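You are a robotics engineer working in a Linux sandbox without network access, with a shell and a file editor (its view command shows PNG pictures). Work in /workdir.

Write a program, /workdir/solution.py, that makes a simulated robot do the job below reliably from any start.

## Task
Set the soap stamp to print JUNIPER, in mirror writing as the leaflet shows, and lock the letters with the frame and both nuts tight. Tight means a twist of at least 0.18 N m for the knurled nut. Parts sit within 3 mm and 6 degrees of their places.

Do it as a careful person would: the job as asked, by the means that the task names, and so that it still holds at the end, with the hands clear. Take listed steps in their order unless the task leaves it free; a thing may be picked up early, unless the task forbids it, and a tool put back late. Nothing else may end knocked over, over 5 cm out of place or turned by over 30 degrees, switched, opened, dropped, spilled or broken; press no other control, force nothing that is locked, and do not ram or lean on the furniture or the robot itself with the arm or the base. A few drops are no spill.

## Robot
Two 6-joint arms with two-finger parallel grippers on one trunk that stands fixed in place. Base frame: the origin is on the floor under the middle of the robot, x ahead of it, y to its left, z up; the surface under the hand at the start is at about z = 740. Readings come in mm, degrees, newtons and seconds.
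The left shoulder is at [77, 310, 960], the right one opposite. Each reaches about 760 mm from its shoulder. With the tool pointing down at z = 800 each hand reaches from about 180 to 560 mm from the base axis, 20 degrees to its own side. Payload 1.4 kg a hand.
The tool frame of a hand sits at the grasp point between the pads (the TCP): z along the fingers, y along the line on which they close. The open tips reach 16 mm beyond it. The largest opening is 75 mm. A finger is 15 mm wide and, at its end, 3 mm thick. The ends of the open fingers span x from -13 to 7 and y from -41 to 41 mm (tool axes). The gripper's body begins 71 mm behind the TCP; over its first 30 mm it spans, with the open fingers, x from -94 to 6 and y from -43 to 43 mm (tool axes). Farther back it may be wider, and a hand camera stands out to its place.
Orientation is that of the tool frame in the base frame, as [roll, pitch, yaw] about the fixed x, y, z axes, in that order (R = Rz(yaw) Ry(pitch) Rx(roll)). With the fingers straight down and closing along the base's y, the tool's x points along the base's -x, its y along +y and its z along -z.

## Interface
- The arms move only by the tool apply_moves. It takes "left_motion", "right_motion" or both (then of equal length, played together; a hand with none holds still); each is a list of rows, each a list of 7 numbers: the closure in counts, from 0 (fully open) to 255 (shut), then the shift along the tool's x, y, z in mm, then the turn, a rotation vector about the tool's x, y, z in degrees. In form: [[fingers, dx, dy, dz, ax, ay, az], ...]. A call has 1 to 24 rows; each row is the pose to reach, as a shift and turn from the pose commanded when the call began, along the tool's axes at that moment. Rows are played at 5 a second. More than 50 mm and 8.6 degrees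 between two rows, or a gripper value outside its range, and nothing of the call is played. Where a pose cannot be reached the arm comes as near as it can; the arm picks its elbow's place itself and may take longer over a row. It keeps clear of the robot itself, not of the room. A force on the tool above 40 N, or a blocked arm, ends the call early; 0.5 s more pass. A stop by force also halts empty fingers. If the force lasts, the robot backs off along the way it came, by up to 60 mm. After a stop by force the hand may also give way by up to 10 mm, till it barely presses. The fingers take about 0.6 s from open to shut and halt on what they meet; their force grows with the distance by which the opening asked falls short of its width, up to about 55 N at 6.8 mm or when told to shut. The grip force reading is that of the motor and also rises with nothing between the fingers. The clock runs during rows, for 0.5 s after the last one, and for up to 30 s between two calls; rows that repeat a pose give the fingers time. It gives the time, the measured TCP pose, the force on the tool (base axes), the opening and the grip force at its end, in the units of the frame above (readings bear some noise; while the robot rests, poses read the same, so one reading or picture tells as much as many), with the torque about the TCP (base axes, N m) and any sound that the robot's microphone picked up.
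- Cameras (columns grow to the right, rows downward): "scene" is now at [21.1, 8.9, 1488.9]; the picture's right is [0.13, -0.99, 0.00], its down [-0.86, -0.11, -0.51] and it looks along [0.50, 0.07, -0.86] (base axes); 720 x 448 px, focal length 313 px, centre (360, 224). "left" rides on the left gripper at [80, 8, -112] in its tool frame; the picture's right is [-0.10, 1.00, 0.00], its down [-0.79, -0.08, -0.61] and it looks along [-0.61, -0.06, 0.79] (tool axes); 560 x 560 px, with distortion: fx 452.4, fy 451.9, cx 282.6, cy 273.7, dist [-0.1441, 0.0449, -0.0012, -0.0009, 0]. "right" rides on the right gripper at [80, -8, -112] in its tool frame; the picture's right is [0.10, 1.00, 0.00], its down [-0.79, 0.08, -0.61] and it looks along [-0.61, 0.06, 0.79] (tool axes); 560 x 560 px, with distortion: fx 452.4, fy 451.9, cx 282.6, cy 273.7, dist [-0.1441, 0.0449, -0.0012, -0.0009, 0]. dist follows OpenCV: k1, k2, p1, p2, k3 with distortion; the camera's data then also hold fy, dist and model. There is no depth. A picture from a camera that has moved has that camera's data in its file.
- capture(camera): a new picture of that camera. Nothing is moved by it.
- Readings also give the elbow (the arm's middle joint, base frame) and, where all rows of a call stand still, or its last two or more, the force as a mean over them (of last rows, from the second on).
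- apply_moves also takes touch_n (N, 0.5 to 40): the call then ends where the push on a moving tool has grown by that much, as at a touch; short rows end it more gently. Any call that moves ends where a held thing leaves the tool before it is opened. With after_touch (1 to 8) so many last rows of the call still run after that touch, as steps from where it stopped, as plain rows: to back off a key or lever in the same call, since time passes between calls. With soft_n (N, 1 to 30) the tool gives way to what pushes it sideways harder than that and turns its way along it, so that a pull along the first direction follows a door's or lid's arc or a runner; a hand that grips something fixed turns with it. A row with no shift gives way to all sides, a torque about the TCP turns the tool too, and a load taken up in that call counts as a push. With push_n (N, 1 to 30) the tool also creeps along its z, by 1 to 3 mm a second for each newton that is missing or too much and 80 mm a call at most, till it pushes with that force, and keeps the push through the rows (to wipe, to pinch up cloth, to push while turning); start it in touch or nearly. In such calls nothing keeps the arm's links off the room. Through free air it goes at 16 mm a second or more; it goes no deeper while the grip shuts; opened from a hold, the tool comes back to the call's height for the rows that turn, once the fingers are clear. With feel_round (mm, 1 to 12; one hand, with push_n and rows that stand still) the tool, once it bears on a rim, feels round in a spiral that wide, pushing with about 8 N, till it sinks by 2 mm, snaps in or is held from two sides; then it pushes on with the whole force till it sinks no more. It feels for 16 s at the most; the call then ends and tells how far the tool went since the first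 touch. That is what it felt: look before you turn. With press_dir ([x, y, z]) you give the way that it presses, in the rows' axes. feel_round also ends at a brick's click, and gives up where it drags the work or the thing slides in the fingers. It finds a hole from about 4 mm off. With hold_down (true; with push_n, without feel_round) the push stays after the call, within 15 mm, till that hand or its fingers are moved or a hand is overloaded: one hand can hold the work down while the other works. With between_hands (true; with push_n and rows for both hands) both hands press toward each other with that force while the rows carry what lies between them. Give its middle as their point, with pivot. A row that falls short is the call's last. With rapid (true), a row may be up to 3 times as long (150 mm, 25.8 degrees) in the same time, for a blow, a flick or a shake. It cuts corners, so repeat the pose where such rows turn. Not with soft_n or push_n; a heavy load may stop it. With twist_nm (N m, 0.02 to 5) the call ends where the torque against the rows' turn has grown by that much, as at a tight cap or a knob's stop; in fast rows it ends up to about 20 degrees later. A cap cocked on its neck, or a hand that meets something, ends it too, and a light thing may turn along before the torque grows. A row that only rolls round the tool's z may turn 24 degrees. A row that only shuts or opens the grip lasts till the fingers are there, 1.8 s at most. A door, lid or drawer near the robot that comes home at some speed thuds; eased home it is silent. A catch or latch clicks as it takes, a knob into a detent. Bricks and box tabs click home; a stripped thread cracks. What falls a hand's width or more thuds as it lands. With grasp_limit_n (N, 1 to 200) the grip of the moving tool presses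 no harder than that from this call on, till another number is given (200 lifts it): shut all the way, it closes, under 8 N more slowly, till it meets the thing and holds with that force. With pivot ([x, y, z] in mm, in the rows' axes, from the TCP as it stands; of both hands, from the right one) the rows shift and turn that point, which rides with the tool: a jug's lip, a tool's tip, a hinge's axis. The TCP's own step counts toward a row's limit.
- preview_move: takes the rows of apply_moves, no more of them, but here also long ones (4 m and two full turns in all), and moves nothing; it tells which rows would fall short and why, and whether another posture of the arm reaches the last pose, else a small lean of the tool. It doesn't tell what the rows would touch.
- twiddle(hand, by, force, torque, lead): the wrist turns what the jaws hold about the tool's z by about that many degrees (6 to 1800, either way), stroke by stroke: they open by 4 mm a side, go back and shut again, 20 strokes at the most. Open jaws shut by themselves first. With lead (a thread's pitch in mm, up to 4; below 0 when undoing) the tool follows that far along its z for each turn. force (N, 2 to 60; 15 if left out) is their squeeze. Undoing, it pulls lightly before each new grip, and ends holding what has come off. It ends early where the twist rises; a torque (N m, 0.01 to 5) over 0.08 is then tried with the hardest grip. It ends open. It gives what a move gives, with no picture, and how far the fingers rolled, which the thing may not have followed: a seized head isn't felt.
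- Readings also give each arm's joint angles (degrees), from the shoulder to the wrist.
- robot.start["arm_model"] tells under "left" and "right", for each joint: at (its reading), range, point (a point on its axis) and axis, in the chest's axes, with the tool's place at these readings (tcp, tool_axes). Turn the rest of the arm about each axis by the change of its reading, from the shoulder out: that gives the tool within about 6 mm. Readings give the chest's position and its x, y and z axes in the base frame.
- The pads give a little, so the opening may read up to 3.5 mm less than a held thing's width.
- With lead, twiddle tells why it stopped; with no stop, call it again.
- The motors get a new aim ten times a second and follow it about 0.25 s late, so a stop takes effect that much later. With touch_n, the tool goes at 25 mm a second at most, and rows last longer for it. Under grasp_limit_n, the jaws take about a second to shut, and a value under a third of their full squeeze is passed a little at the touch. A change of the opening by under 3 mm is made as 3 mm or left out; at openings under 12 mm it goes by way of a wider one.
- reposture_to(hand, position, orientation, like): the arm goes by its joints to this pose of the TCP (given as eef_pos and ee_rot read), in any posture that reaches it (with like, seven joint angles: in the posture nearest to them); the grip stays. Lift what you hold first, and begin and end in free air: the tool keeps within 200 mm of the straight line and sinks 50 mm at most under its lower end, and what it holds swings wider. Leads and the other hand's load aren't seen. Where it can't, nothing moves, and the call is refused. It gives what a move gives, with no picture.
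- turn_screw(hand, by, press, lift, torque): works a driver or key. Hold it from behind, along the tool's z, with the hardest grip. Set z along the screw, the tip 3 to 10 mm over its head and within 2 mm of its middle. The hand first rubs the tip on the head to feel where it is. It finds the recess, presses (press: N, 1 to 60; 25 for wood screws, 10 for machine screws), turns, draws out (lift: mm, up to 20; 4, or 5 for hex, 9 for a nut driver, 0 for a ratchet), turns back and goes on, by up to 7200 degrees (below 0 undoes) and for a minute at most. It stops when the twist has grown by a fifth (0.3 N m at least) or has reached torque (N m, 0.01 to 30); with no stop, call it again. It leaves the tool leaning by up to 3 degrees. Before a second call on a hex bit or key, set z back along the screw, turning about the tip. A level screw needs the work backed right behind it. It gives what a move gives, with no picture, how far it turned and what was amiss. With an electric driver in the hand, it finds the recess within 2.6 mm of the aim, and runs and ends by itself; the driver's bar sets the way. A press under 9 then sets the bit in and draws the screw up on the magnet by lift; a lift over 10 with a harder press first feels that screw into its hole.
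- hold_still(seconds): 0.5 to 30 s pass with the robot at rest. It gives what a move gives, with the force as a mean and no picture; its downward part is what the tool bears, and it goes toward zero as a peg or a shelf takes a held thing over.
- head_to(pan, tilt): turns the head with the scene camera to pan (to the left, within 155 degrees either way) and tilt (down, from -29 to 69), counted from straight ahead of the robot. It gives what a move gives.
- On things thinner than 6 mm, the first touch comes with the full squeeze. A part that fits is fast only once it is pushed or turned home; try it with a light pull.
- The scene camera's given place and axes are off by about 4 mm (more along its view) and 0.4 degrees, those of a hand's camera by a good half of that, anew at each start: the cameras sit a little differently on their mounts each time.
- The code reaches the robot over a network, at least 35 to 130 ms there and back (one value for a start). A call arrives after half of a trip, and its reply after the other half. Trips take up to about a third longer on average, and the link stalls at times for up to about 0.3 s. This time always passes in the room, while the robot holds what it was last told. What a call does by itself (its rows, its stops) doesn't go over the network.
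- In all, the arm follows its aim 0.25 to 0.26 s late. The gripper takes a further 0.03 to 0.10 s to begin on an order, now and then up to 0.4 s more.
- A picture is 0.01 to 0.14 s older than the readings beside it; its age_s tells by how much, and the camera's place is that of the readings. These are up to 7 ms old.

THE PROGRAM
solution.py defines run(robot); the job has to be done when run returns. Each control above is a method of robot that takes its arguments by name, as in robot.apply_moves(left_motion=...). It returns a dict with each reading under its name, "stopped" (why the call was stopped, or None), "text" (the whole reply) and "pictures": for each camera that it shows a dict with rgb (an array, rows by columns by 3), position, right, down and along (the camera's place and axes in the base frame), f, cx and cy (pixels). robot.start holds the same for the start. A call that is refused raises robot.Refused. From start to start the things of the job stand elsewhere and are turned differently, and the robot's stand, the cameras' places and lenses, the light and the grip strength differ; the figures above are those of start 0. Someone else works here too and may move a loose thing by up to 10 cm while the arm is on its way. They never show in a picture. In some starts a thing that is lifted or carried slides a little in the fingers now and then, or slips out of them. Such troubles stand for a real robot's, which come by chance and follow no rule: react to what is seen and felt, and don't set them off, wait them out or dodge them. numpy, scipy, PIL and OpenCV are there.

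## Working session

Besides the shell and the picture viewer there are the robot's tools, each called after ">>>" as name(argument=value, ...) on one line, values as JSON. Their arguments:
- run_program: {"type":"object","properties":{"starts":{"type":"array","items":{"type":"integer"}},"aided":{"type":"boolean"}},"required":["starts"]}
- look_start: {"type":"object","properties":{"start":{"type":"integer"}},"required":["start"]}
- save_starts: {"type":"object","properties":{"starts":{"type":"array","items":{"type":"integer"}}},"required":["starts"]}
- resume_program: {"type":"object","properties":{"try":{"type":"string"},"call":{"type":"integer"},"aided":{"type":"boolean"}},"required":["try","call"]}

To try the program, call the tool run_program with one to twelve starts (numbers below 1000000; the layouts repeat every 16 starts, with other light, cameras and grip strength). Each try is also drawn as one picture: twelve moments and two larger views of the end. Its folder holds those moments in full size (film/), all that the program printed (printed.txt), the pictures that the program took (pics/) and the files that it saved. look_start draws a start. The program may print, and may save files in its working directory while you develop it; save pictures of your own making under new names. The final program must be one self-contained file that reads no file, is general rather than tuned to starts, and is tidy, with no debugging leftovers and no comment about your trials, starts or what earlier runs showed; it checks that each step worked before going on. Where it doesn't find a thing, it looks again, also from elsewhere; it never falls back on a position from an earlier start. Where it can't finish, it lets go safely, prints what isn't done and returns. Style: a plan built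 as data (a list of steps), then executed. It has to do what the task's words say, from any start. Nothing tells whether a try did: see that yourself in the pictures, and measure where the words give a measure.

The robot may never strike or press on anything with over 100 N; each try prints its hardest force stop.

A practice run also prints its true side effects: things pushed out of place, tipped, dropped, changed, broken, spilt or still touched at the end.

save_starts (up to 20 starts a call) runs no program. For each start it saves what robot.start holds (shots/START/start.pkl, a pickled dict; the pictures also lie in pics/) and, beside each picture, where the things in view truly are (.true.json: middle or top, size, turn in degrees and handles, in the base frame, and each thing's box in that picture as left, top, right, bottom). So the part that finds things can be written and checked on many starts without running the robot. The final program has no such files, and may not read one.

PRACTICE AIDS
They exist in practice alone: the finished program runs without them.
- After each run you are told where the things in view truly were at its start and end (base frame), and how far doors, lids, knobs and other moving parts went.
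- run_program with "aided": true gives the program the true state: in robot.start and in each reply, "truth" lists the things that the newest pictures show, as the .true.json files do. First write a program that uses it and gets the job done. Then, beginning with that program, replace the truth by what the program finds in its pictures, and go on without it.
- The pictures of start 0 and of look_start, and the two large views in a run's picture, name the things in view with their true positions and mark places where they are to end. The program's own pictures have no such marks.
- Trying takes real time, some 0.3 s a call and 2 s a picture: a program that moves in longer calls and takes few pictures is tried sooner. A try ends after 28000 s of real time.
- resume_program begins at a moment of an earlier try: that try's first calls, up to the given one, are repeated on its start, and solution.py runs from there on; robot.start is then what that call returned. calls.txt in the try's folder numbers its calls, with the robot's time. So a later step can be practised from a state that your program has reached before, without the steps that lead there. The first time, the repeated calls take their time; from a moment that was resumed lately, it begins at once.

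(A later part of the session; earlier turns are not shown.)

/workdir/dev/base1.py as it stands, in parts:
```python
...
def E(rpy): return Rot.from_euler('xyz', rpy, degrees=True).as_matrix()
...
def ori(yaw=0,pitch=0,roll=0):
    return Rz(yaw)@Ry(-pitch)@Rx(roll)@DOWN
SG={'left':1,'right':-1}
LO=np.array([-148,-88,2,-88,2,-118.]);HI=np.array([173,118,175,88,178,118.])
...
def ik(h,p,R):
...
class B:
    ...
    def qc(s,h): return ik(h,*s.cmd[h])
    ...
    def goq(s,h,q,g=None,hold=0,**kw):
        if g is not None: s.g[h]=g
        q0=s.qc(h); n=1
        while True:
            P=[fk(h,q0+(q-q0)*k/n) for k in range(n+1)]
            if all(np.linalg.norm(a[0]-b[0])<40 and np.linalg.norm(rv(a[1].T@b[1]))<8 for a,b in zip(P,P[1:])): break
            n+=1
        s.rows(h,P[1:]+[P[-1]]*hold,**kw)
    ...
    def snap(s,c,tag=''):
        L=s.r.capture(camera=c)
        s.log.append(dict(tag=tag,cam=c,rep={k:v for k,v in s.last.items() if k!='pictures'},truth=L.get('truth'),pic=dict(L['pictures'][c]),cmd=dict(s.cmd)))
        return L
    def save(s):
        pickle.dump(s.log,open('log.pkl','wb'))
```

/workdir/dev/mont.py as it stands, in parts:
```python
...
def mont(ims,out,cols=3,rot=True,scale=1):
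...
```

```bash
cd /workdir; cat > tmp/a.py <<'EOF'
import sys; sys.path.insert(0,'dev')
from base1 import *
for s in [0,7]:
    L=pickle.load(open(f'runs/004_start{s}/log.pkl','rb'))
    q0=None
    for i,l in enumerate(L):
        if l['h']!='left': continue
        r=l['rep']; q=ik('left',r['left_eef_pos'],E(r['left_ee_rot'])); qc=ik('left',*l['cmd']['left'])
        if q0 is None: q0=qc
        if l['tag']=='step' and i%(2 if s==0 else 6): continue
        print(l['tag'],r['time_s'],'%.2f'%(qc-q0)[3],'q',q-q0,'e',q-qc,r['left_wrist_force'])
EOF
python3 tmp/a.py
```

```text
 4.8 0.00 q [-0.13 -1.03  0.87  0.45  0.55 -0.42] e [-0.13 -1.03  0.87  0.45  0.55 -0.42] [-4.9, 1.2, 0.0]
step 5.6 0.15 q [-0.17 -0.7   0.78  0.25  0.44 -0.1 ] e [-0.24 -0.78  0.71  0.1   0.29 -0.25] [-4.7, 0.9, 0.3]
step 7.2 0.45 q [-0.09 -0.42  0.31  0.45  0.44 -0.13] e [-0.32 -0.64  0.08 -0.   -0.01 -0.58] [0.7, 0.3, 1.6]
step 8.8 0.75 q [ 0.01 -0.39  0.26  0.59  0.51  0.27] e [-0.37 -0.77 -0.11 -0.16 -0.24 -0.48] [0.1, -0.2, 1.3]
step 10.3 1.05 q [ 0.13 -0.38  0.54  0.91  0.58  0.42] e [-0.39 -0.91  0.01 -0.14 -0.47 -0.63] [-1.6, 1.0, 0.6]
step 11.9 1.35 q [ 0.31 -0.36  0.57  1.06  1.04  0.88] e [-0.36 -1.04 -0.1  -0.29 -0.31 -0.47] [-1.1, 0.6, 1.7]
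step 13.5 1.65 q [0.4  0.01 0.51 1.38 0.98 0.89] e [-0.43 -0.81 -0.31 -0.27 -0.67 -0.76] [0.0, 0.1, 0.7]
step 15.2 1.95 q [ 0.66 -0.06  0.92  1.39  1.59  1.57] e [-0.32 -1.03 -0.05 -0.56 -0.36 -0.38] [0.3, -0.1, 0.7]
step 16.7 1.95 q [0.75 0.23 0.97 1.96 1.66 1.5 ] e [-0.23 -0.74 -0.    0.01 -0.29 -0.45] [-1.2, 0.8, 0.2]
step 18.4 1.65 q [0.63 0.3  0.85 1.85 1.71 1.46] e [-0.19 -0.53  0.03  0.2   0.06 -0.19] [-0.9, 0.4, 0.1]
step 19.9 1.35 q [0.52 0.31 0.88 1.76 1.51 1.46] e [-0.15 -0.37  0.21  0.41  0.16  0.11] [-3.9, 0.2, 0.8]
step 21.5 1.05 q [0.66 0.14 0.52 1.59 1.5  1.3 ] e [ 0.14 -0.38 -0.01  0.54  0.45  0.25] [1.7, 0.6, -0.7]
step 23.1 0.75 q [0.47 0.19 0.47 1.1  1.12 1.11] e [ 0.09 -0.19  0.09  0.35  0.37  0.36] [-2.3, -0.4, 0.8]
step 24.7 0.45 q [0.38 0.19 0.4  0.62 0.85 0.68] e [ 0.15 -0.04  0.17  0.17  0.4   0.23] [-2.8, 0.0, 0.7]
step 26.2 0.15 q [ 0.36  0.26  0.23 -0.07  0.73  0.71] e [ 0.29  0.18  0.15 -0.22  0.58  0.56] [-0.4, 0.6, -1.2]
step 27.8 -0.15 q [ 0.26  0.25  0.23 -0.16  0.34  0.29] e [ 0.34  0.33  0.3  -0.01  0.49  0.44] [-2.5, -0.2, -0.7]
step 29.4 -0.45 q [ 0.    0.29  0.07 -0.39  0.01 -0.35] e [0.23 0.52 0.29 0.06 0.46 0.1 ] [-1.3, -1.4, -0.8]
step 31.0 -0.75 q [-0.02  0.11  0.11 -0.86 -0.17 -0.29] e [ 0.35  0.48  0.48 -0.11  0.58  0.46] [1.1, -1.7, -2.0]
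step 32.5 -1.05 q [-0.34  0.19 -0.16 -0.79 -0.67 -0.88] e [0.19 0.71 0.37 0.26 0.38 0.17] [-1.6, 0.3, 0.2]
step 34.2 -1.35 q [-0.36  0.03 -0.29 -1.18 -0.65 -0.79] e [0.32 0.7  0.38 0.17 0.7  0.56] [5.6, -0.1, -1.8]
step 35.8 -1.65 q [-0.66  0.18 -0.56 -1.04 -1.29 -1.49] e [0.17 1.   0.27 0.61 0.36 0.16] [-0.8, -1.1, -0.8]
step 37.4 -1.95 q [-0.67  0.07 -0.38 -1.68 -1.29 -1.43] e [0.3  1.05 0.59 0.27 0.66 0.52] [0.4, -0.6, -1.5]
step 38.9 -1.95 q [-0.84  0.08 -0.38 -2.13 -1.75 -1.82] e [ 0.13  1.05  0.6  -0.18  0.2   0.13] [1.1, 0.0, -1.3]
step 40.5 -1.65 q [-0.83  0.02 -0.38 -2.08 -1.75 -1.8 ] e [-0.    0.85  0.45 -0.43 -0.1  -0.15] [0.8, -1.4, -1.4]
step 42.1 -1.35 q [-0.71  0.05 -0.4  -1.9  -1.67 -1.61] e [-0.04  0.73  0.28 -0.55 -0.32 -0.26] [7.3, -0.9, -0.8]
step 43.7 -1.05 q [-0.54  0.03 -0.25 -1.6  -1.52 -1.29] e [-0.01  0.56  0.27 -0.55 -0.47 -0.24] [6.5, 1.1, 0.4]
step 45.2 -0.75 q [-0.54  0.12 -0.24 -0.89 -1.35 -1.03] e [-0.16  0.5   0.14 -0.14 -0.6  -0.28] [-2.4, -0.4, -0.3]
step 46.8 -0.45 q [-0.54  0.12 -0.16 -0.91 -1.25 -0.7 ] e [-0.31  0.34  0.07 -0.46 -0.8  -0.25] [-2.8, 0.3, -0.6]
step 48.4 -0.15 q [-0.35  0.03 -0.05 -0.76 -0.66 -0.61] e [-0.28  0.1   0.03 -0.61 -0.51 -0.46] [0.6, 1.1, 0.2]
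hold 52.8 -0.00 q [-0.23  0.03  0.04 -0.72 -0.27 -0.11] e [-0.23  0.03  0.04 -0.72 -0.27 -0.11] [-0.1, 0.5, -0.1]
hold 56.3 -0.00 q [-0.21  0.01  0.07 -0.75 -0.27 -0.1 ] e [-0.21  0.01  0.07 -0.75 -0.27 -0.1 ] [0.1, 0.3, 0.0]
hold 59.9 -0.00 q [-0.2   0.16 -0.2  -0.52 -0.29 -0.13] e [-0.2   0.16 -0.2  -0.52 -0.29 -0.13] [0.8, -0.1, 0.1]
jump 60.7 0.16 q [-0.15  0.05  0.33 -0.26 -0.54 -0.09] e [-0.34  0.25 -0.63 -0.42  0.27 -0.64] [4.0, 0.2, 0.4]
dither 65.1 0.16 q [ 0.15  0.07  1.11  0.32 -0.87  0.59] e [-0.04  0.26  0.15  0.16 -0.06  0.04] [-1.8, 0.1, -0.9]
jump 65.9 -1.74 q [ 1.65  0.05  1.05 -1.69 -1.41  0.66] e [-0.49 -1.17  1.14  0.05  0.33  0.06] [-0.4, 1.0, 0.6]
dither 70.3 -1.74 q [ 2.2   1.24 -0.11 -1.7  -1.62  0.69] e [ 0.06  0.02 -0.02  0.04  0.11  0.09] [-0.6, 0.6, -0.6]
jump 71.0 -2.84 q [-1.18  1.1  -1.18 -2.52 -2.23  0.29] e [0.16 0.21 0.79 0.32 0.32 0.16] [2.7, -1.1, -0.9]
dither 75.5 -2.84 q [-1.51  1.13 -2.19 -2.65 -2.65  0.01] e [-0.16  0.23 -0.22  0.19 -0.1  -0.12] [-3.1, -0.1, -0.3]
jump 76.3 -0.79 q [-1.16  1.26 -1.9  -1.4  -3.37  0.18] e [-0.43 -1.2   0.25 -0.62  0.18 -0.47] [-3.5, 1.6, 0.7]
dither 80.7 -0.79 q [-0.74  2.58 -1.82 -0.67 -3.73  0.59] e [-0.02  0.12  0.34  0.12 -0.18 -0.06] [-6.9, -0.3, -0.5]
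jump 81.4 -2.17 q [ 0.12  2.55 -2.76 -1.34 -3.99  0.72] e [-0.51 -0.05  0.51  0.83  0.25 -0.27] [-6.8, 1.1, -0.4]
dither 85.8 -2.17 q [ 0.63  2.6  -3.18 -2.39 -4.2   0.98] e [-0.    0.    0.09 -0.22  0.04 -0.01] [-2.8, -0.1, -0.8]
jump 86.6 -1.36 q [-0.66  2.47 -3.11 -1.74 -4.    1.31] e [ 0.22  0.18  0.4  -0.38 -0.08 -0.21] [3.1, -0.6, -0.3]
dither 91.0 -1.36 q [-1.14  2.53 -3.28 -1.38 -3.95  1.38] e [-0.26  0.24  0.23 -0.02 -0.03 -0.14] [-2.6, 1.6, -0.5]
 4.9 0.00 q [-0.38 -0.95  1.15 -0.    0.37 -0.52] e [-0.38 -0.95  1.15 -0.    0.37 -0.52] [-6.6, 2.3, 0.0]
step 9.0 0.75 q [-0.   -0.5   0.61  0.38  0.41  0.17] e [-0.38 -0.88  0.23 -0.37 -0.34 -0.58] [-1.1, 0.6, 0.8]
step 14.1 1.65 q [0.49 0.13 0.49 1.51 1.13 0.9 ] e [-0.33 -0.69 -0.33 -0.14 -0.52 -0.75] [1.0, 0.4, 1.3]
step 19.1 1.65 q [0.66 0.15 1.05 1.88 1.48 1.35] e [-0.17 -0.67  0.23  0.23 -0.17 -0.3 ] [-3.9, 0.4, -0.4]
step 24.0 0.75 q [0.4  0.09 0.77 0.82 1.14 1.08] e [ 0.03 -0.29  0.39  0.07  0.39  0.33] [-1.2, -0.2, 0.1]
step 29.1 -0.15 q [ 0.24  0.11  0.23 -0.03  0.44  0.37] e [0.32 0.19 0.31 0.12 0.59 0.52] [-1.0, 0.2, 0.5]
step 34.0 -1.05 q [-0.37 -0.01 -0.31 -0.78 -0.51 -0.86] e [0.15 0.51 0.22 0.27 0.54 0.19] [-1.6, -0.4, -0.9]
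step 39.0 -1.95 q [-0.73 -0.13 -0.48 -1.92 -1.42 -1.69] e [0.25 0.84 0.5  0.03 0.53 0.26] [1.4, -0.1, -1.4]
step 44.0 -1.35 q [-0.68 -0.18 -0.46 -1.8  -1.42 -1.5 ] e [-0.    0.5   0.22 -0.45 -0.07 -0.15] [3.6, 0.0, -0.4]
step 49.0 -0.45 q [-0.36 -0.06 -0.08 -0.71 -0.86 -0.77] e [-0.14  0.17  0.14 -0.26 -0.41 -0.32] [1.2, -0.4, -0.3]
hold 55.1 0.00 q [-0.1  -0.05  0.21 -0.32 -0.48 -0.29] e [-0.1  -0.05  0.21 -0.32 -0.48 -0.29] [-0.2, 0.7, -0.3]
hold 58.7 0.00 q [-0.1  -0.05  0.21 -0.32 -0.48 -0.29] e [-0.1  -0.05  0.21 -0.32 -0.48 -0.29] [-0.7, 0.2, 0.1]
hold 62.3 0.00 q [-0.08 -0.05  0.19 -0.3  -0.48 -0.28] e [-0.08 -0.05  0.19 -0.3  -0.48 -0.28] [-1.3, 0.7, -0.3]
jump 63.2 0.16 q [ 0.12  0.06  0.47 -0.11 -0.71  0.38] e [-0.07  0.26 -0.49 -0.27  0.09 -0.16] [2.8, -1.3, 0.3]
dither 67.6 0.16 q [ 0.1  -0.04  1.24  0.26 -0.65  0.56] e [-0.09  0.16  0.28  0.1   0.15  0.02] [-0.8, -0.4, -1.5]
jump 68.5 -1.74 q [ 1.85  0.15  0.38 -1.02 -1.23  0.7 ] e [-0.29 -1.07  0.47  0.72  0.51  0.1 ] [-3.4, 0.4, 0.6]
dither 72.9 -1.74 q [ 1.99  1.28  0.13 -1.98 -1.83  0.42] e [-0.16  0.06  0.22 -0.24 -0.09 -0.19] [-2.4, 0.0, 1.2]
jump 73.8 -2.84 q [-1.2   1.11 -1.8  -2.24 -2.18  0.07] e [ 0.14  0.21  0.16  0.6   0.38 -0.06] [3.5, 0.7, -0.4]
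dither 78.2 -2.84 q [-1.32  1.   -1.82 -2.79 -2.57  0.03] e [ 0.02  0.1   0.14  0.05 -0.01 -0.1 ] [-2.2, 0.0, -0.8]
jump 79.1 -0.79 q [-1.1   1.63 -1.8  -1.33 -3.18  0.23] e [-0.38 -0.83  0.36 -0.54  0.37 -0.43] [-4.5, 0.8, 0.9]
dither 83.7 -0.79 q [-0.85  2.57 -1.79 -1.12 -3.43  0.7 ] e [-0.13  0.11  0.36 -0.33  0.12  0.05] [3.6, -0.1, -1.3]
jump 84.6 -2.17 q [ 0.27  2.53 -2.02 -2.05 -3.68  0.85] e [-0.36 -0.07  1.25  0.12  0.56 -0.14] [-0.9, 0.7, -0.9]
dither 89.0 -2.17 q [ 0.66  2.56 -3.27 -2.06 -4.24  0.91] e [ 0.03 -0.04  0.    0.12 -0.   -0.08] [-0.3, -0.6, 0.5]
jump 89.8 -1.36 q [-0.54  2.57 -3.36 -1.81 -4.06  1.17] e [ 0.34  0.29  0.15 -0.45 -0.15 -0.35] [-2.6, 0.3, 0.6]
dither 94.2 -1.36 q [-0.9   2.56 -3.68 -1.28 -3.9   1.37] e [-0.01  0.28 -0.16  0.09  0.02 -0.15] [-1.5, 0.3, 0.3]
```

```bash
cd /workdir; cat dev/base1.py > solution.py; cat >> solution.py <<'EOF'
PARK=np.array([-35,5,100,70,90,-20.])
def ok(h,p,R,m=6):
    q=ik(h,p,R)
    return q is not None and (q>LO+m).all() and (q<HI-m).all() and q[2]>28
def run(robot):
    b=B(robot); rng=np.random.default_rng(int(robot.start['left_eef_pos'][0]*10))
    for h in SG: b.goq(h,PARK)
    T=b.snap('scene','scene')['truth']
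    D={t['name']:t for t in T}
    bc=np.array(D['type board']['centre']); hc=np.array(D['type holder']['centre']); fc=np.array(D['locking frame']['centre'])
    for h in SG:
        s=SG[h]
        def view(p,R,tag,g=0):
            if not ok(h,p,R): return False
            b.goq(h,ik(h,p,R),g=g,hold=1); b.snap(h,tag); return True
        for dx,dy,z,yaw,pit in [(0,170,900,0,-15),(0,60,900,-20,-15),(10,0,930,-30,-10),(0,60,880,-90,0),(0,60,880,80,-20),(20,100,860,-45,0)]:
            for back in [0,30,60,90]:
                if view([bc[0]+dx-back,bc[1]+s*dy,z],ori(s*yaw,pit),'survey'): break
        view([hc[0],hc[1],830],ori(s*90,-30),'holder',0)
        view([hc[0],hc[1]+s*30,815],ori(s*90,-25),'holder',190)
        view([fc[0],fc[1],815],ori(s*90,-25),'frame',0)
        view([hc[0]-50,hc[1],840],ori(0,10),'holder',0)
        view([hc[0],hc[1],830],ori(-s*90,25),'holder',0)
        view([fc[0],fc[1],815],ori(-s*90,10),'frame',0)
        for t in T:
            if ('letter' in t['name'] or 'nut' in t['name']) and s*(t['centre'][1]-20)>0:
                c=np.array(t['centre'])
                for k in range(2):
                    for tr in range(30):
                        if k==0: R=ori(rng.uniform(-40,40),rng.uniform(-10,20)); p=c-R[:,2]*75; g=0
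                        else: R=ori(t['yaw']+180*rng.integers(2),rng.uniform(-30,30)); p=c+[0,0,55]; g=120
                        if view(p,R,t['name'],g): break
        b.goq(h,ik(h,b.cmd[h][0]+[0,0,50],b.cmd[h][1]) if ok(h,b.cmd[h][0]+[0,0,50],b.cmd[h][1],1) else b.qc(h))
        b.goq(h,PARK,g=0,hold=1); b.snap(h,'park')
        b.goq(h,PARK,g=255,hold=4); b.snap(h,'shut')
    b.save()
EOF
```

```text
(no output)
```

>>> run_program(starts=[0,1,3,10,12,13], aided=true)

```text
start 0: the program crashed; ended at 4 s after 3 calls; force stops 0; side effects: none; picture: runs/005_start0/film.png
truly, at the start (base frame, mm): type holder middle [528.0, 40.0, 760.0], turned -90.0 degrees; letter j type block middle [332.0, 214.0, 752.0], turned -81.0 degrees; letter u type block middle [369.0, -83.0, 760.0], turned -90.0 degrees; letter n type block middle [439.0, 259.0, 751.0], turned -166.0 degrees; letter i type block middle [478.0, -78.0, 752.0], turned 166.0 degrees; letter p type block middle [409.0, 239.0, 757.0], turned -159.0 degrees; letter e type block middle [403.0, -149.0, 760.0], turned 57.0 degrees; letter r type block middle [374.0, 167.0, 760.0], turned 8.0 degrees; locking frame middle [436.0, 40.0, 759.0], turned -90.0 degrees; knurled nut middle [457.0, 155.0, 758.0], turned -56.0 degrees; knurled nut middle [334.0, 76.0, 750.0], turned 89.0 degrees; gift tray middle [515.0, -320.0, 754.0], turned -90.0 degrees; letter l type block middle [369.0, -1.0, 760.0], turned -90.0 degrees; face cloth middle [461.0, 390.0, 760.0], its own corners [[548.0, 425.0, 772.0], [472.0, 350.0, 742.0], [536.0, 347.0, 747.0], [345.0, 487.0, 750.0]], 28% lying open; type board middle [405.0, 40.0, 747.0], turned -90.0 degrees; letter a type block middle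 [369.0, 122.0, 760.0], turned -90.0 degrees
truly, at the end (base frame, mm): type holder middle [528.0, 40.0, 760.0], turned -90.0 degrees; letter j type block middle [332.0, 214.0, 752.0], turned -81.0 degrees; letter u type block middle [369.0, -83.0, 760.0], turned -90.0 degrees; letter n type block middle [439.0, 259.0, 751.0], turned -166.0 degrees; letter i type block middle [478.0, -78.0, 752.0], turned 166.0 degrees; letter p type block middle [409.0, 239.0, 757.0], turned -159.0 degrees; letter e type block middle [403.0, -149.0, 760.0], turned 57.0 degrees; letter r type block middle [374.0, 167.0, 760.0], turned 8.0 degrees; locking frame middle [436.0, 40.0, 759.0], turned -90.0 degrees; knurled nut middle [457.0, 155.0, 758.0], turned -56.0 degrees; knurled nut middle [334.0, 76.0, 750.0], turned 89.0 degrees; face cloth middle [461.0, 390.0, 760.0], its own corners [[548.0, 425.0, 772.0], [472.0, 350.0, 742.0], [536.0, 347.0, 747.0], [345.0, 487.0, 750.0]], 28% lying open; new lavender soap bar middle [323.0, -764.0, 770.0], turned -1.0 degrees; gift tray middle [515.0, -320.0, 754.0], turned -90.0 degrees; guest soap middle [606.0, 455.0, 752.0], turned -87.0 degrees; letter a type block middle [369.0, 122.0, 760.0], turned -90.0 degrees
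Traceback (most recent call last):
  File "solution.py", line 83, in run
    bc=np.array(D['type board']['centre']); hc=np.array(D['type holder']['centre']); fc=np.array(D['locking frame']['centre'])
                ~^^^^^^^^^^^^^^
KeyError: 'type board'

start 1: the program crashed; ended at 5 s after 3 calls; force stops 0; side effects: none; picture: runs/005_start1/film.png
truly, at the start (base frame, mm): type holder middle [581.0, 46.0, 760.0], turned -90.0 degrees; letter j type block middle [530.0, 73.0, 752.0], turned -178.0 degrees; letter u type block middle [480.0, -137.0, 760.0], turned 94.0 degrees; letter n type block middle [366.0, 221.0, 746.0], turned 166.0 degrees; letter i type block middle [443.0, -86.0, 760.0], turned -156.0 degrees; letter p type block middle [528.0, 193.0, 756.0], turned 97.0 degrees; letter e type block middle [419.0, -42.0, 760.0], turned -90.0 degrees; letter r type block middle [376.0, 85.0, 746.0], turned 171.0 degrees; locking frame middle [486.0, 40.0, 759.0], turned -90.0 degrees; knurled nut middle [498.0, 240.0, 751.0], turned -173.0 degrees; knurled nut middle [434.0, 69.0, 758.0], turned 94.0 degrees; letter a type block middle [419.0, 122.0, 760.0], turned -90.0 degrees; letter l type block middle [419.0, -1.0, 760.0], turned -90.0 degrees; type board middle [455.0, 40.0, 747.0], turned -90.0 degrees; face cloth middle [511.0, 390.0, 760.0], its own corners [[598.0, 425.0, 772.0], [522.0, 350.0, 742.0], [586.0, 347.0, 747.0], [394.0, 487.0, 750.0]], 28% lying open; gift tray middle [565.0, -320.0, 754.0], turned -90.0 degrees
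truly, at the end (base frame, mm): type holder middle [581.0, 46.0, 760.0], turned -90.0 degrees; letter j type block middle [530.0, 73.0, 752.0], turned -178.0 degrees; letter u type block middle [480.0, -137.0, 760.0], turned 94.0 degrees; letter n type block middle [366.0, 221.0, 746.0], turned 166.0 degrees; letter i type block middle [443.0, -86.0, 760.0], turned -156.0 degrees; letter p type block middle [528.0, 193.0, 756.0], turned 97.0 degrees; letter e type block middle [419.0, -42.0, 760.0], turned -90.0 degrees; letter r type block middle [376.0, 85.0, 746.0], turned 171.0 degrees; locking frame middle [486.0, 40.0, 759.0], turned -90.0 degrees; knurled nut middle [498.0, 240.0, 751.0], turned -173.0 degrees; knurled nut middle [434.0, 69.0, 758.0], turned 94.0 degrees; face cloth middle [511.0, 390.0, 760.0], its own corners [[598.0, 425.0, 772.0], [522.0, 350.0, 742.0], [586.0, 347.0, 747.0], [394.0, 487.0, 750.0]], 28% lying open; new lavender soap bar middle [373.0, -764.0, 770.0], turned -1.0 degrees; gift tray middle [565.0, -320.0, 754.0], turned -90.0 degrees; letter a type block middle [419.0, 122.0, 760.0], turned -90.0 degrees; guest soap middle [656.0, 455.0, 752.0], turned -87.0 degrees
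Traceback (most recent call last):
  File "solution.py", line 83, in run
    bc=np.array(D['type board']['centre']); hc=np.array(D['type holder']['centre']); fc=np.array(D['locking frame']['centre'])
                ~^^^^^^^^^^^^^^
KeyError: 'type board'

start 3: the program ran to its end; ended at 97 s after 75 calls; force stops 0; side effects: none; picture: runs/005_start3/film.png
truly, at the start (base frame, mm): type holder middle [574.0, 161.0, 760.0], turned -93.0 degrees; letter j type block middle [447.0, 136.0, 760.0], turned 171.0 degrees; letter u type block middle [423.0, 3.0, 760.0], turned 81.0 degrees; letter n type block middle [468.0, 282.0, 760.0], turned -52.0 degrees; letter i type block middle [399.0, -42.0, 760.0], turned -161.0 degrees; letter p type block middle [381.0, 193.0, 752.0], turned 1.0 degrees; letter e type block middle [482.0, -81.0, 751.0], turned 176.0 degrees; letter r type block middle [425.0, 304.0, 760.0], turned 96.0 degrees; locking frame middle [486.0, 140.0, 759.0], turned -90.0 degrees; knurled nut middle [478.0, 376.0, 750.0], turned 60.0 degrees; knurled nut middle [414.0, 43.0, 758.0], turned 23.0 degrees; face cloth middle [511.0, 490.0, 760.0], its own corners [[598.0, 525.0, 772.0], [522.0, 450.0, 742.0], [586.0, 447.0, 747.0], [394.0, 587.0, 750.0]], 28% lying open; letter l type block middle [419.0, 99.0, 760.0], turned -90.0 degrees; letter a type block middle [419.0, 222.0, 760.0], turned -90.0 degrees; type board middle [455.0, 140.0, 747.0], turned -90.0 degrees; gift tray middle [565.0, -220.0, 754.0], turned -90.0 degrees
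truly, at the end (base frame, mm): type holder middle [574.0, 161.0, 760.0], turned -93.0 degrees; letter j type block middle [447.0, 136.0, 760.0], turned 171.0 degrees; letter u type block middle [423.0, 3.0, 760.0], turned 81.0 degrees; letter n type block middle [468.0, 282.0, 760.0], turned -52.0 degrees; letter i type block middle [399.0, -42.0, 760.0], turned -161.0 degrees; letter p type block middle [381.0, 193.0, 752.0], turned 1.0 degrees; letter e type block middle [482.0, -81.0, 751.0], turned 176.0 degrees; letter r type block middle [425.0, 304.0, 760.0], turned 96.0 degrees; locking frame middle [486.0, 140.0, 759.0], turned -90.0 degrees; knurled nut middle [478.0, 376.0, 750.0], turned 60.0 degrees; knurled nut middle [414.0, 43.0, 758.0], turned 23.0 degrees; new lavender soap bar middle [373.0, -664.0, 770.0], turned -1.0 degrees; face cloth middle [511.0, 490.0, 760.0], its own corners [[598.0, 525.0, 772.0], [522.0, 450.0, 742.0], [586.0, 447.0, 747.0], [394.0, 587.0, 750.0]], 28% lying open; new lavender soap bar middle [370.0, -721.0, 770.0], turned 1.0 degrees; letter a type block middle [419.0, 222.0, 760.0], turned -90.0 degrees; date sign middle [495.0, -690.0, 770.0], turned -90.0 degrees

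start 10: the program crashed; ended at 5 s after 3 calls; force stops 0; side effects: none; picture: runs/005_start10/film.png
truly, at the start (base frame, mm): type holder middle [430.0, -47.0, 760.0], turned 86.0 degrees; letter j type block middle [285.0, 172.0, 760.0], turned -144.0 degrees; letter u type block middle [259.0, -113.0, 760.0], turned -4.0 degrees; letter n type block middle [284.0, 241.0, 752.0], turned 73.0 degrees; letter i type block middle [308.0, -138.0, 760.0], turned 151.0 degrees; letter p type block middle [336.0, 257.0, 746.0], turned 21.0 degrees; letter e type block middle [380.0, 204.0, 752.0], turned -178.0 degrees; letter r type block middle [363.0, -139.0, 760.0], turned 16.0 degrees; locking frame middle [336.0, 40.0, 759.0], turned -90.0 degrees; knurled nut middle [344.0, -73.0, 758.0], turned 9.0 degrees; knurled nut middle [245.0, -165.0, 750.0], turned -175.0 degrees; letter a type block middle [269.0, 122.0, 760.0], turned -90.0 degrees; letter l type block middle [269.0, -1.0, 760.0], turned -90.0 degrees; type board middle [305.0, 40.0, 747.0], turned -90.0 degrees; gift tray middle [415.0, -320.0, 754.0], turned -90.0 degrees; leaflet middle [578.0, 40.0, 873.0], turned -90.0 degrees
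truly, at the end (base frame, mm): type holder middle [430.0, -47.0, 760.0], turned 86.0 degrees; letter j type block middle [285.0, 172.0, 760.0], turned -144.0 degrees; letter u type block middle [259.0, -113.0, 760.0], turned -4.0 degrees; letter n type block middle [284.0, 241.0, 752.0], turned 73.0 degrees; letter i type block middle [308.0, -138.0, 760.0], turned 151.0 degrees; letter p type block middle [336.0, 257.0, 746.0], turned 21.0 degrees; letter e type block middle [380.0, 204.0, 752.0], turned -178.0 degrees; letter r type block middle [363.0, -139.0, 760.0], turned 16.0 degrees; locking frame middle [336.0, 40.0, 759.0], turned -90.0 degrees; knurled nut middle [344.0, -73.0, 758.0], turned 9.0 degrees; knurled nut middle [245.0, -165.0, 750.0], turned -175.0 degrees; face cloth middle [361.0, 390.0, 760.0], its own corners [[448.0, 425.0, 772.0], [372.0, 350.0, 742.0], [436.0, 347.0, 747.0], [245.0, 487.0, 750.0]], 28% lying open; gift tray middle [415.0, -320.0, 754.0], turned -90.0 degrees; guest soap middle [506.0, 455.0, 752.0], turned -87.0 degrees; slatted soap dish middle [512.0, 343.0, 749.0], turned -90.0 degrees; guest soap middle [581.0, 455.0, 752.0], turned -92.0 degrees
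Traceback (most recent call last):
  File "solution.py", line 83, in run
    bc=np.array(D['type board']['centre']); hc=np.array(D['type holder']['centre']); fc=np.array(D['locking frame']['centre'])
                ~^^^^^^^^^^^^^^
KeyError: 'type board'

start 12: the program crashed; ended at 3 s after 3 calls; force stops 0; side effects: none; picture: runs/005_start12/film.png
truly, at the start (base frame, mm): type holder middle [424.0, 14.0, 760.0], turned 85.0 degrees; letter j type block middle [283.0, 244.0, 756.0], turned -147.0 degrees; letter u type block middle [232.0, -55.0, 752.0], turned -30.0 degrees; letter n type block middle [311.0, -118.0, 760.0], turned 171.0 degrees; letter i type block middle [378.0, -116.0, 752.0], turned -97.0 degrees; letter p type block middle [229.0, 166.0, 746.0], turned 125.0 degrees; letter e type block middle [269.0, -42.0, 760.0], turned -90.0 degrees; letter r type block middle [212.0, 77.0, 751.0], turned 93.0 degrees; locking frame middle [336.0, 40.0, 759.0], turned -90.0 degrees; knurled nut middle [379.0, 142.0, 752.0], turned 87.0 degrees; knurled nut middle [361.0, -161.0, 750.0], turned 52.0 degrees; face cloth middle [361.0, 390.0, 760.0], its own corners [[448.0, 425.0, 772.0], [372.0, 350.0, 742.0], [436.0, 347.0, 747.0], [245.0, 487.0, 750.0]], 28% lying open; gift tray middle [415.0, -320.0, 754.0], turned -90.0 degrees; letter l type block middle [269.0, -1.0, 760.0], turned -90.0 degrees; type board middle [305.0, 40.0, 747.0], turned -90.0 degrees; guest soap middle [506.0, 455.0, 752.0], turned -87.0 degrees
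truly, at the end (base frame, mm): type holder middle [424.0, 14.0, 760.0], turned 85.0 degrees; letter j type block middle [283.0, 244.0, 756.0], turned -147.0 degrees; letter u type block middle [232.0, -55.0, 752.0], turned -30.0 degrees; letter n type block middle [311.0, -118.0, 760.0], turned 171.0 degrees; letter i type block middle [378.0, -116.0, 752.0], turned -97.0 degrees; letter p type block middle [229.0, 166.0, 746.0], turned 125.0 degrees; letter e type block middle [269.0, -42.0, 760.0], turned -90.0 degrees; letter r type block middle [212.0, 77.0, 751.0], turned 93.0 degrees; locking frame middle [336.0, 40.0, 759.0], turned -90.0 degrees; knurled nut middle [379.0, 142.0, 752.0], turned 87.0 degrees; knurled nut middle [361.0, -161.0, 750.0], turned 52.0 degrees; face cloth middle [361.0, 390.0, 760.0], its own corners [[448.0, 425.0, 772.0], [372.0, 350.0, 742.0], [436.0, 347.0, 747.0], [245.0, 487.0, 750.0]], 28% lying open; gift tray middle [415.0, -320.0, 754.0], turned -90.0 degrees; guest soap middle [506.0, 455.0, 752.0], turned -87.0 degrees; slatted soap dish middle [512.0, 343.0, 749.0], turned -90.0 degrees; guest soap middle [581.0, 455.0, 752.0], turned -92.0 degrees
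Traceback (most recent call last):
  File "solution.py", line 83, in run
    bc=np.array(D['type board']['centre']); hc=np.array(D['type holder']['centre']); fc=np.array(D['locking frame']['centre'])
                ~^^^^^^^^^^^^^^
KeyError: 'type board'

start 13: the program crashed; ended at 4 s after 3 calls; force stops 0; side effects: none; picture: runs/005_start13/film.png
truly, at the start (base frame, mm): type holder middle [579.0, 119.0, 760.0], turned -95.0 degrees; letter j type block middle [413.0, 308.0, 746.0], turned 118.0 degrees; letter u type block middle [534.0, -62.0, 746.0], turned 138.0 degrees; letter n type block middle [378.0, 231.0, 746.0], turned -36.0 degrees; letter i type block middle [499.0, -94.0, 760.0], turned 163.0 degrees; letter p type block middle [483.0, 271.0, 760.0], turned -52.0 degrees; letter e type block middle [370.0, -12.0, 746.0], turned -152.0 degrees; letter r type block middle [382.0, 281.0, 752.0], turned 170.0 degrees; locking frame middle [486.0, 90.0, 759.0], turned -90.0 degrees; knurled nut middle [503.0, 226.0, 758.0], turned -11.0 degrees; knurled nut middle [483.0, -50.0, 758.0], turned 90.0 degrees; letter l type block middle [419.0, 49.0, 760.0], turned -90.0 degrees; face cloth middle [511.0, 440.0, 760.0], its own corners [[598.0, 475.0, 772.0], [522.0, 400.0, 742.0], [586.0, 397.0, 747.0], [394.0, 537.0, 750.0]], 28% lying open; type board middle [455.0, 90.0, 747.0], turned -90.0 degrees; gift tray middle [565.0, -270.0, 754.0], turned -90.0 degrees; letter a type block middle [419.0, 172.0, 760.0], turned -90.0 degrees
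truly, at the end (base frame, mm): type holder middle [579.0, 119.0, 760.0], turned -95.0 degrees; letter j type block middle [413.0, 308.0, 746.0], turned 118.0 degrees; letter u type block middle [534.0, -62.0, 746.0], turned 138.0 degrees; letter n type block middle [378.0, 231.0, 746.0], turned -36.0 degrees; letter i type block middle [499.0, -94.0, 760.0], turned 163.0 degrees; letter p type block middle [483.0, 271.0, 760.0], turned -52.0 degrees; letter e type block middle [370.0, -12.0, 746.0], turned -152.0 degrees; letter r type block middle [382.0, 281.0, 752.0], turned 170.0 degrees; locking frame middle [486.0, 90.0, 759.0], turned -90.0 degrees; knurled nut middle [503.0, 226.0, 758.0], turned -11.0 degrees; knurled nut middle [483.0, -50.0, 758.0], turned 90.0 degrees; face cloth middle [511.0, 440.0, 760.0], its own corners [[598.0, 475.0, 772.0], [522.0, 400.0, 742.0], [586.0, 397.0, 747.0], [394.0, 537.0, 750.0]], 28% lying open; new lavender soap bar middle [373.0, -714.0, 770.0], turned -1.0 degrees; new lavender soap bar middle [370.0, -771.0, 770.0], turned 1.0 degrees; letter a type block middle [419.0, 172.0, 760.0], turned -90.0 degrees; gift tray middle [565.0, -270.0, 754.0], turned -90.0 degrees
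Traceback (most recent call last):
  File "solution.py", line 83, in run
    bc=np.array(D['type board']['centre']); hc=np.array(D['type holder']['centre']); fc=np.array(D['locking frame']['centre'])
                ~^^^^^^^^^^^^^^
KeyError: 'type board'
```

```bash
cd /workdir; sed -i "s/    D={t\['name'\]:t for t in T}/    D={t['name']:t for t in robot.start['truth']+T}; b.log[-1]['truth0']=robot.start['truth']/" solution.py; grep -n "D={" solution.py; cp solution.py dev/collect1.py
```

```text
82:    D={t['name']:t for t in robot.start['truth']+T}; b.log[-1]['truth0']=robot.start['truth']
```

>>> run_program(starts=[0,1,10,12], aided=true)

```text
start 0: the program ran to its end; ended at 116 s after 83 calls; force stops 0; side effects: none; picture: runs/006_start0/film.png
truly, at the start (base frame, mm): type holder middle [528.0, 40.0, 760.0], turned -90.0 degrees; letter j type block middle [332.0, 214.0, 752.0], turned -81.0 degrees; letter u type block middle [369.0, -83.0, 760.0], turned -90.0 degrees; letter n type block middle [439.0, 259.0, 751.0], turned -166.0 degrees; letter i type block middle [478.0, -78.0, 752.0], turned 166.0 degrees; letter p type block middle [409.0, 239.0, 757.0], turned -159.0 degrees; letter e type block middle [403.0, -149.0, 760.0], turned 57.0 degrees; letter r type block middle [374.0, 167.0, 760.0], turned 8.0 degrees; locking frame middle [436.0, 40.0, 759.0], turned -90.0 degrees; knurled nut middle [457.0, 155.0, 758.0], turned -56.0 degrees; knurled nut middle [334.0, 76.0, 750.0], turned 89.0 degrees; gift tray middle [515.0, -320.0, 754.0], turned -90.0 degrees; letter l type block middle [369.0, -1.0, 760.0], turned -90.0 degrees; face cloth middle [461.0, 390.0, 760.0], its own corners [[548.0, 425.0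, 772.0], [472.0, 350.0, 742.0], [536.0, 347.0, 747.0], [345.0, 487.0, 750.0]], 28% lying open; type board middle [405.0, 40.0, 747.0], turned -90.0 degrees; letter a type block middle [369.0, 122.0, 760.0], turned -90.0 degrees
truly, at the end (base frame, mm): type holder middle [528.0, 40.0, 760.0], turned -90.0 degrees; letter j type block middle [332.0, 214.0, 752.0], turned -81.0 degrees; letter u type block middle [369.0, -83.0, 760.0], turned -90.0 degrees; letter n type block middle [439.0, 259.0, 751.0], turned -166.0 degrees; letter i type block middle [478.0, -78.0, 752.0], turned 166.0 degrees; letter p type block middle [409.0, 239.0, 757.0], turned -159.0 degrees; letter e type block middle [403.0, -149.0, 760.0], turned 57.0 degrees; letter r type block middle [374.0, 167.0, 760.0], turned 8.0 degrees; locking frame middle [436.0, 40.0, 759.0], turned -90.0 degrees; knurled nut middle [457.0, 155.0, 758.0], turned -56.0 degrees; knurled nut middle [334.0, 76.0, 750.0], turned 89.0 degrees; face cloth middle [461.0, 390.0, 760.0], its own corners [[548.0, 425.0, 772.0], [472.0, 350.0, 742.0], [536.0, 347.0, 747.0], [345.0, 487.0, 750.0]], 28% lying open; new lavender soap bar middle [323.0, -764.0, 770.0], turned -1.0 degrees; gift tray middle [515.0, -320.0, 754.0], turned -90.0 degrees; guest soap middle [606.0, 455.0, 752.0], turned -87.0 degrees; date sign middle [445.0, -790.0, 770.0], turned -90.0 degrees

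start 1: the program ran to its end; ended at 108 s after 77 calls; force stops 0; side effects: none; picture: runs/006_start1/film.png
truly, at the start (base frame, mm): type holder middle [581.0, 46.0, 760.0], turned -90.0 degrees; letter j type block middle [530.0, 73.0, 752.0], turned -178.0 degrees; letter u type block middle [480.0, -137.0, 760.0], turned 94.0 degrees; letter n type block middle [366.0, 221.0, 746.0], turned 166.0 degrees; letter i type block middle [443.0, -86.0, 760.0], turned -156.0 degrees; letter p type block middle [528.0, 193.0, 756.0], turned 97.0 degrees; letter e type block middle [419.0, -42.0, 760.0], turned -90.0 degrees; letter r type block middle [376.0, 85.0, 746.0], turned 171.0 degrees; locking frame middle [486.0, 40.0, 759.0], turned -90.0 degrees; knurled nut middle [498.0, 240.0, 751.0], turned -173.0 degrees; knurled nut middle [434.0, 69.0, 758.0], turned 94.0 degrees; letter a type block middle [419.0, 122.0, 760.0], turned -90.0 degrees; letter l type block middle [419.0, -1.0, 760.0], turned -90.0 degrees; type board middle [455.0, 40.0, 747.0], turned -90.0 degrees; face cloth middle [511.0, 390.0, 760.0], its own corners [[598.0, 425.0, 772.0], [522.0, 350.0, 742.0], [586.0, 347.0, 747.0], [394.0, 487.0, 750.0]], 28% lying open; gift tray middle [565.0, -320.0, 754.0], turned -90.0 degrees
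truly, at the end (base frame, mm): type holder middle [581.0, 46.0, 760.0], turned -90.0 degrees; letter j type block middle [530.0, 73.0, 752.0], turned -178.0 degrees; letter u type block middle [480.0, -137.0, 760.0], turned 94.0 degrees; letter n type block middle [366.0, 221.0, 746.0], turned 166.0 degrees; letter i type block middle [443.0, -86.0, 760.0], turned -156.0 degrees; letter p type block middle [528.0, 193.0, 756.0], turned 97.0 degrees; letter e type block middle [419.0, -42.0, 760.0], turned -90.0 degrees; letter r type block middle [376.0, 85.0, 746.0], turned 171.0 degrees; locking frame middle [486.0, 40.0, 759.0], turned -90.0 degrees; knurled nut middle [498.0, 240.0, 751.0], turned -173.0 degrees; knurled nut middle [434.0, 69.0, 758.0], turned 94.0 degrees; face cloth middle [511.0, 390.0, 760.0], its own corners [[598.0, 425.0, 772.0], [522.0, 350.0, 742.0], [586.0, 347.0, 747.0], [394.0, 487.0, 750.0]], 28% lying open; new lavender soap bar middle [373.0, -764.0, 770.0], turned -1.0 degrees; gift tray middle [565.0, -320.0, 754.0], turned -90.0 degrees; letter a type block middle [419.0, 122.0, 760.0], turned -90.0 degrees; guest soap middle [656.0, 455.0, 752.0], turned -87.0 degrees

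start 10: the program ran to its end; ended at 116 s after 84 calls; force stops 0; side effects: none; picture: runs/006_start10/film.png
truly, at the start (base frame, mm): type holder middle [430.0, -47.0, 760.0], turned 86.0 degrees; letter j type block middle [285.0, 172.0, 760.0], turned -144.0 degrees; letter u type block middle [259.0, -113.0, 760.0], turned -4.0 degrees; letter n type block middle [284.0, 241.0, 752.0], turned 73.0 degrees; letter i type block middle [308.0, -138.0, 760.0], turned 151.0 degrees; letter p type block middle [336.0, 257.0, 746.0], turned 21.0 degrees; letter e type block middle [380.0, 204.0, 752.0], turned -178.0 degrees; letter r type block middle [363.0, -139.0, 760.0], turned 16.0 degrees; locking frame middle [336.0, 40.0, 759.0], turned -90.0 degrees; knurled nut middle [344.0, -73.0, 758.0], turned 9.0 degrees; knurled nut middle [245.0, -165.0, 750.0], turned -175.0 degrees; letter a type block middle [269.0, 122.0, 760.0], turned -90.0 degrees; letter l type block middle [269.0, -1.0, 760.0], turned -90.0 degrees; type board middle [305.0, 40.0, 747.0], turned -90.0 degrees; gift tray middle [415.0, -320.0, 754.0], turned -90.0 degrees; leaflet middle [578.0, 40.0, 873.0], turned -90.0 degrees
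truly, at the end (base frame, mm): type holder middle [430.0, -47.0, 760.0], turned 86.0 degrees; letter j type block middle [285.0, 172.0, 760.0], turned -144.0 degrees; letter u type block middle [259.0, -113.0, 760.0], turned -4.0 degrees; letter n type block middle [284.0, 241.0, 752.0], turned 73.0 degrees; letter i type block middle [308.0, -138.0, 760.0], turned 151.0 degrees; letter p type block middle [336.0, 257.0, 746.0], turned 21.0 degrees; letter e type block middle [380.0, 204.0, 752.0], turned -178.0 degrees; letter r type block middle [363.0, -139.0, 760.0], turned 16.0 degrees; locking frame middle [336.0, 40.0, 759.0], turned -90.0 degrees; knurled nut middle [344.0, -73.0, 758.0], turned 9.0 degrees; knurled nut middle [245.0, -165.0, 750.0], turned -175.0 degrees; face cloth middle [361.0, 390.0, 760.0], its own corners [[448.0, 425.0, 772.0], [372.0, 350.0, 742.0], [436.0, 347.0, 747.0], [245.0, 487.0, 750.0]], 28% lying open; gift tray middle [415.0, -320.0, 754.0], turned -90.0 degrees; guest soap middle [506.0, 455.0, 752.0], turned -87.0 degrees; slatted soap dish middle [512.0, 343.0, 749.0], turned -90.0 degrees; guest soap middle [581.0, 455.0, 752.0], turned -92.0 degrees

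start 12: the program ran to its end; ended at 112 s after 81 calls; force stops 0; side effects: none; picture: runs/006_start12/film.png
truly, at the start (base frame, mm): type holder middle [424.0, 14.0, 760.0], turned 85.0 degrees; letter j type block middle [283.0, 244.0, 756.0], turned -147.0 degrees; letter u type block middle [232.0, -55.0, 752.0], turned -30.0 degrees; letter n type block middle [311.0, -118.0, 760.0], turned 171.0 degrees; letter i type block middle [378.0, -116.0, 752.0], turned -97.0 degrees; letter p type block middle [229.0, 166.0, 746.0], turned 125.0 degrees; letter e type block middle [269.0, -42.0, 760.0], turned -90.0 degrees; letter r type block middle [212.0, 77.0, 751.0], turned 93.0 degrees; locking frame middle [336.0, 40.0, 759.0], turned -90.0 degrees; knurled nut middle [379.0, 142.0, 752.0], turned 87.0 degrees; knurled nut middle [361.0, -161.0, 750.0], turned 52.0 degrees; face cloth middle [361.0, 390.0, 760.0], its own corners [[448.0, 425.0, 772.0], [372.0, 350.0, 742.0], [436.0, 347.0, 747.0], [245.0, 487.0, 750.0]], 28% lying open; gift tray middle [415.0, -320.0, 754.0], turned -90.0 degrees; letter l type block middle [269.0, -1.0, 760.0], turned -90.0 degrees; type board middle [305.0, 40.0, 747.0], turned -90.0 degrees; guest soap middle [506.0, 455.0, 752.0], turned -87.0 degrees
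truly, at the end (base frame, mm): type holder middle [424.0, 14.0, 760.0], turned 85.0 degrees; letter j type block middle [283.0, 244.0, 756.0], turned -147.0 degrees; letter u type block middle [232.0, -55.0, 752.0], turned -30.0 degrees; letter n type block middle [311.0, -118.0, 760.0], turned 171.0 degrees; letter i type block middle [378.0, -116.0, 752.0], turned -97.0 degrees; letter p type block middle [229.0, 166.0, 746.0], turned 125.0 degrees; letter e type block middle [269.0, -42.0, 760.0], turned -90.0 degrees; letter r type block middle [212.0, 77.0, 751.0], turned 93.0 degrees; locking frame middle [336.0, 40.0, 759.0], turned -90.0 degrees; knurled nut middle [379.0, 142.0, 752.0], turned 87.0 degrees; knurled nut middle [361.0, -161.0, 750.0], turned 52.0 degrees; face cloth middle [361.0, 390.0, 760.0], its own corners [[448.0, 425.0, 772.0], [372.0, 350.0, 742.0], [436.0, 347.0, 747.0], [245.0, 487.0, 750.0]], 28% lying open; gift tray middle [415.0, -320.0, 754.0], turned -90.0 degrees; guest soap middle [506.0, 455.0, 752.0], turned -87.0 degrees; sign holder middle [345.0, -790.0, 750.0], turned -90.0 degrees; letter a type block middle [269.0, 122.0, 760.0], turned -90.0 degrees
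```

```bash
cd /workdir; cat > tmp/a.py <<'EOF'
import sys; sys.path.insert(0,'dev')
from base1 import *; from mont import mont; import cv2
L=[l for l in pickle.load(open('runs/006_start0/log.pkl','rb')) if 'pic' in l]
print([(i,l['cam'][0],l['tag'][:8]) for i,l in enumerate(L)])
def proj(pic,P):
    R=np.array([pic['right'],pic['down'],pic['along']]); X=(np.array(P)-pic['position'])@R.T
    K=np.array([[pic['f'],0,pic['cx']],[0,pic.get('fy',pic['f']),pic['cy']],[0,0,1]])
    return cv2.projectPoints(X.reshape(-1,1,3),np.zeros(3),np.zeros(3),K,np.array(pic.get('dist',np.zeros(5))))[0].reshape(-1,2)
ims=[]
for l in L:
    if l['cam']=='right' and l['tag'] in('survey','holder','frame','shut'):
        im=l['pic']['rgb'][...,::-1].copy()
        for t in l['truth']:
            u=proj(l['pic'],t['centre'])[0]
            cv2.circle(im,(int(u[0]),int(u[1])),3,(0,255,0),-1)
        ims.append(im)
mont(ims,'tmp/m.png',4,scale=.8)
EOF
python3 tmp/a.py
```

```text
[(0, 's', 'scene'), (1, 'l', 'survey'), (2, 'l', 'survey'), (3, 'l', 'survey'), (4, 'l', 'survey'), (5, 'l', 'survey'), (6, 'l', 'holder'), (7, 'l', 'holder'), (8, 'l', 'holder'), (9, 'l', 'holder'), (10, 'l', 'frame'), (11, 'l', 'letter j'), (12, 'l', 'letter j'), (13, 'l', 'letter n'), (14, 'l', 'letter n'), (15, 'l', 'letter p'), (16, 'l', 'letter p'), (17, 'l', 'letter r'), (18, 'l', 'letter r'), (19, 'l', 'knurled '), (20, 'l', 'knurled '), (21, 'l', 'knurled '), (22, 'l', 'knurled '), (23, 'l', 'letter a'), (24, 'l', 'letter a'), (25, 'l', 'park'), (26, 'l', 'shut'), (27, 'r', 'survey'), (28, 'r', 'survey'), (29, 'r', 'survey'), (30, 'r', 'survey'), (31, 'r', 'frame'), (32, 'r', 'letter u'), (33, 'r', 'letter u'), (34, 'r', 'letter i'), (35, 'r', 'letter i'), (36, 'r', 'letter e'), (37, 'r', 'letter e'), (38, 'r',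 'park'), (39, 'r', 'shut')]
```

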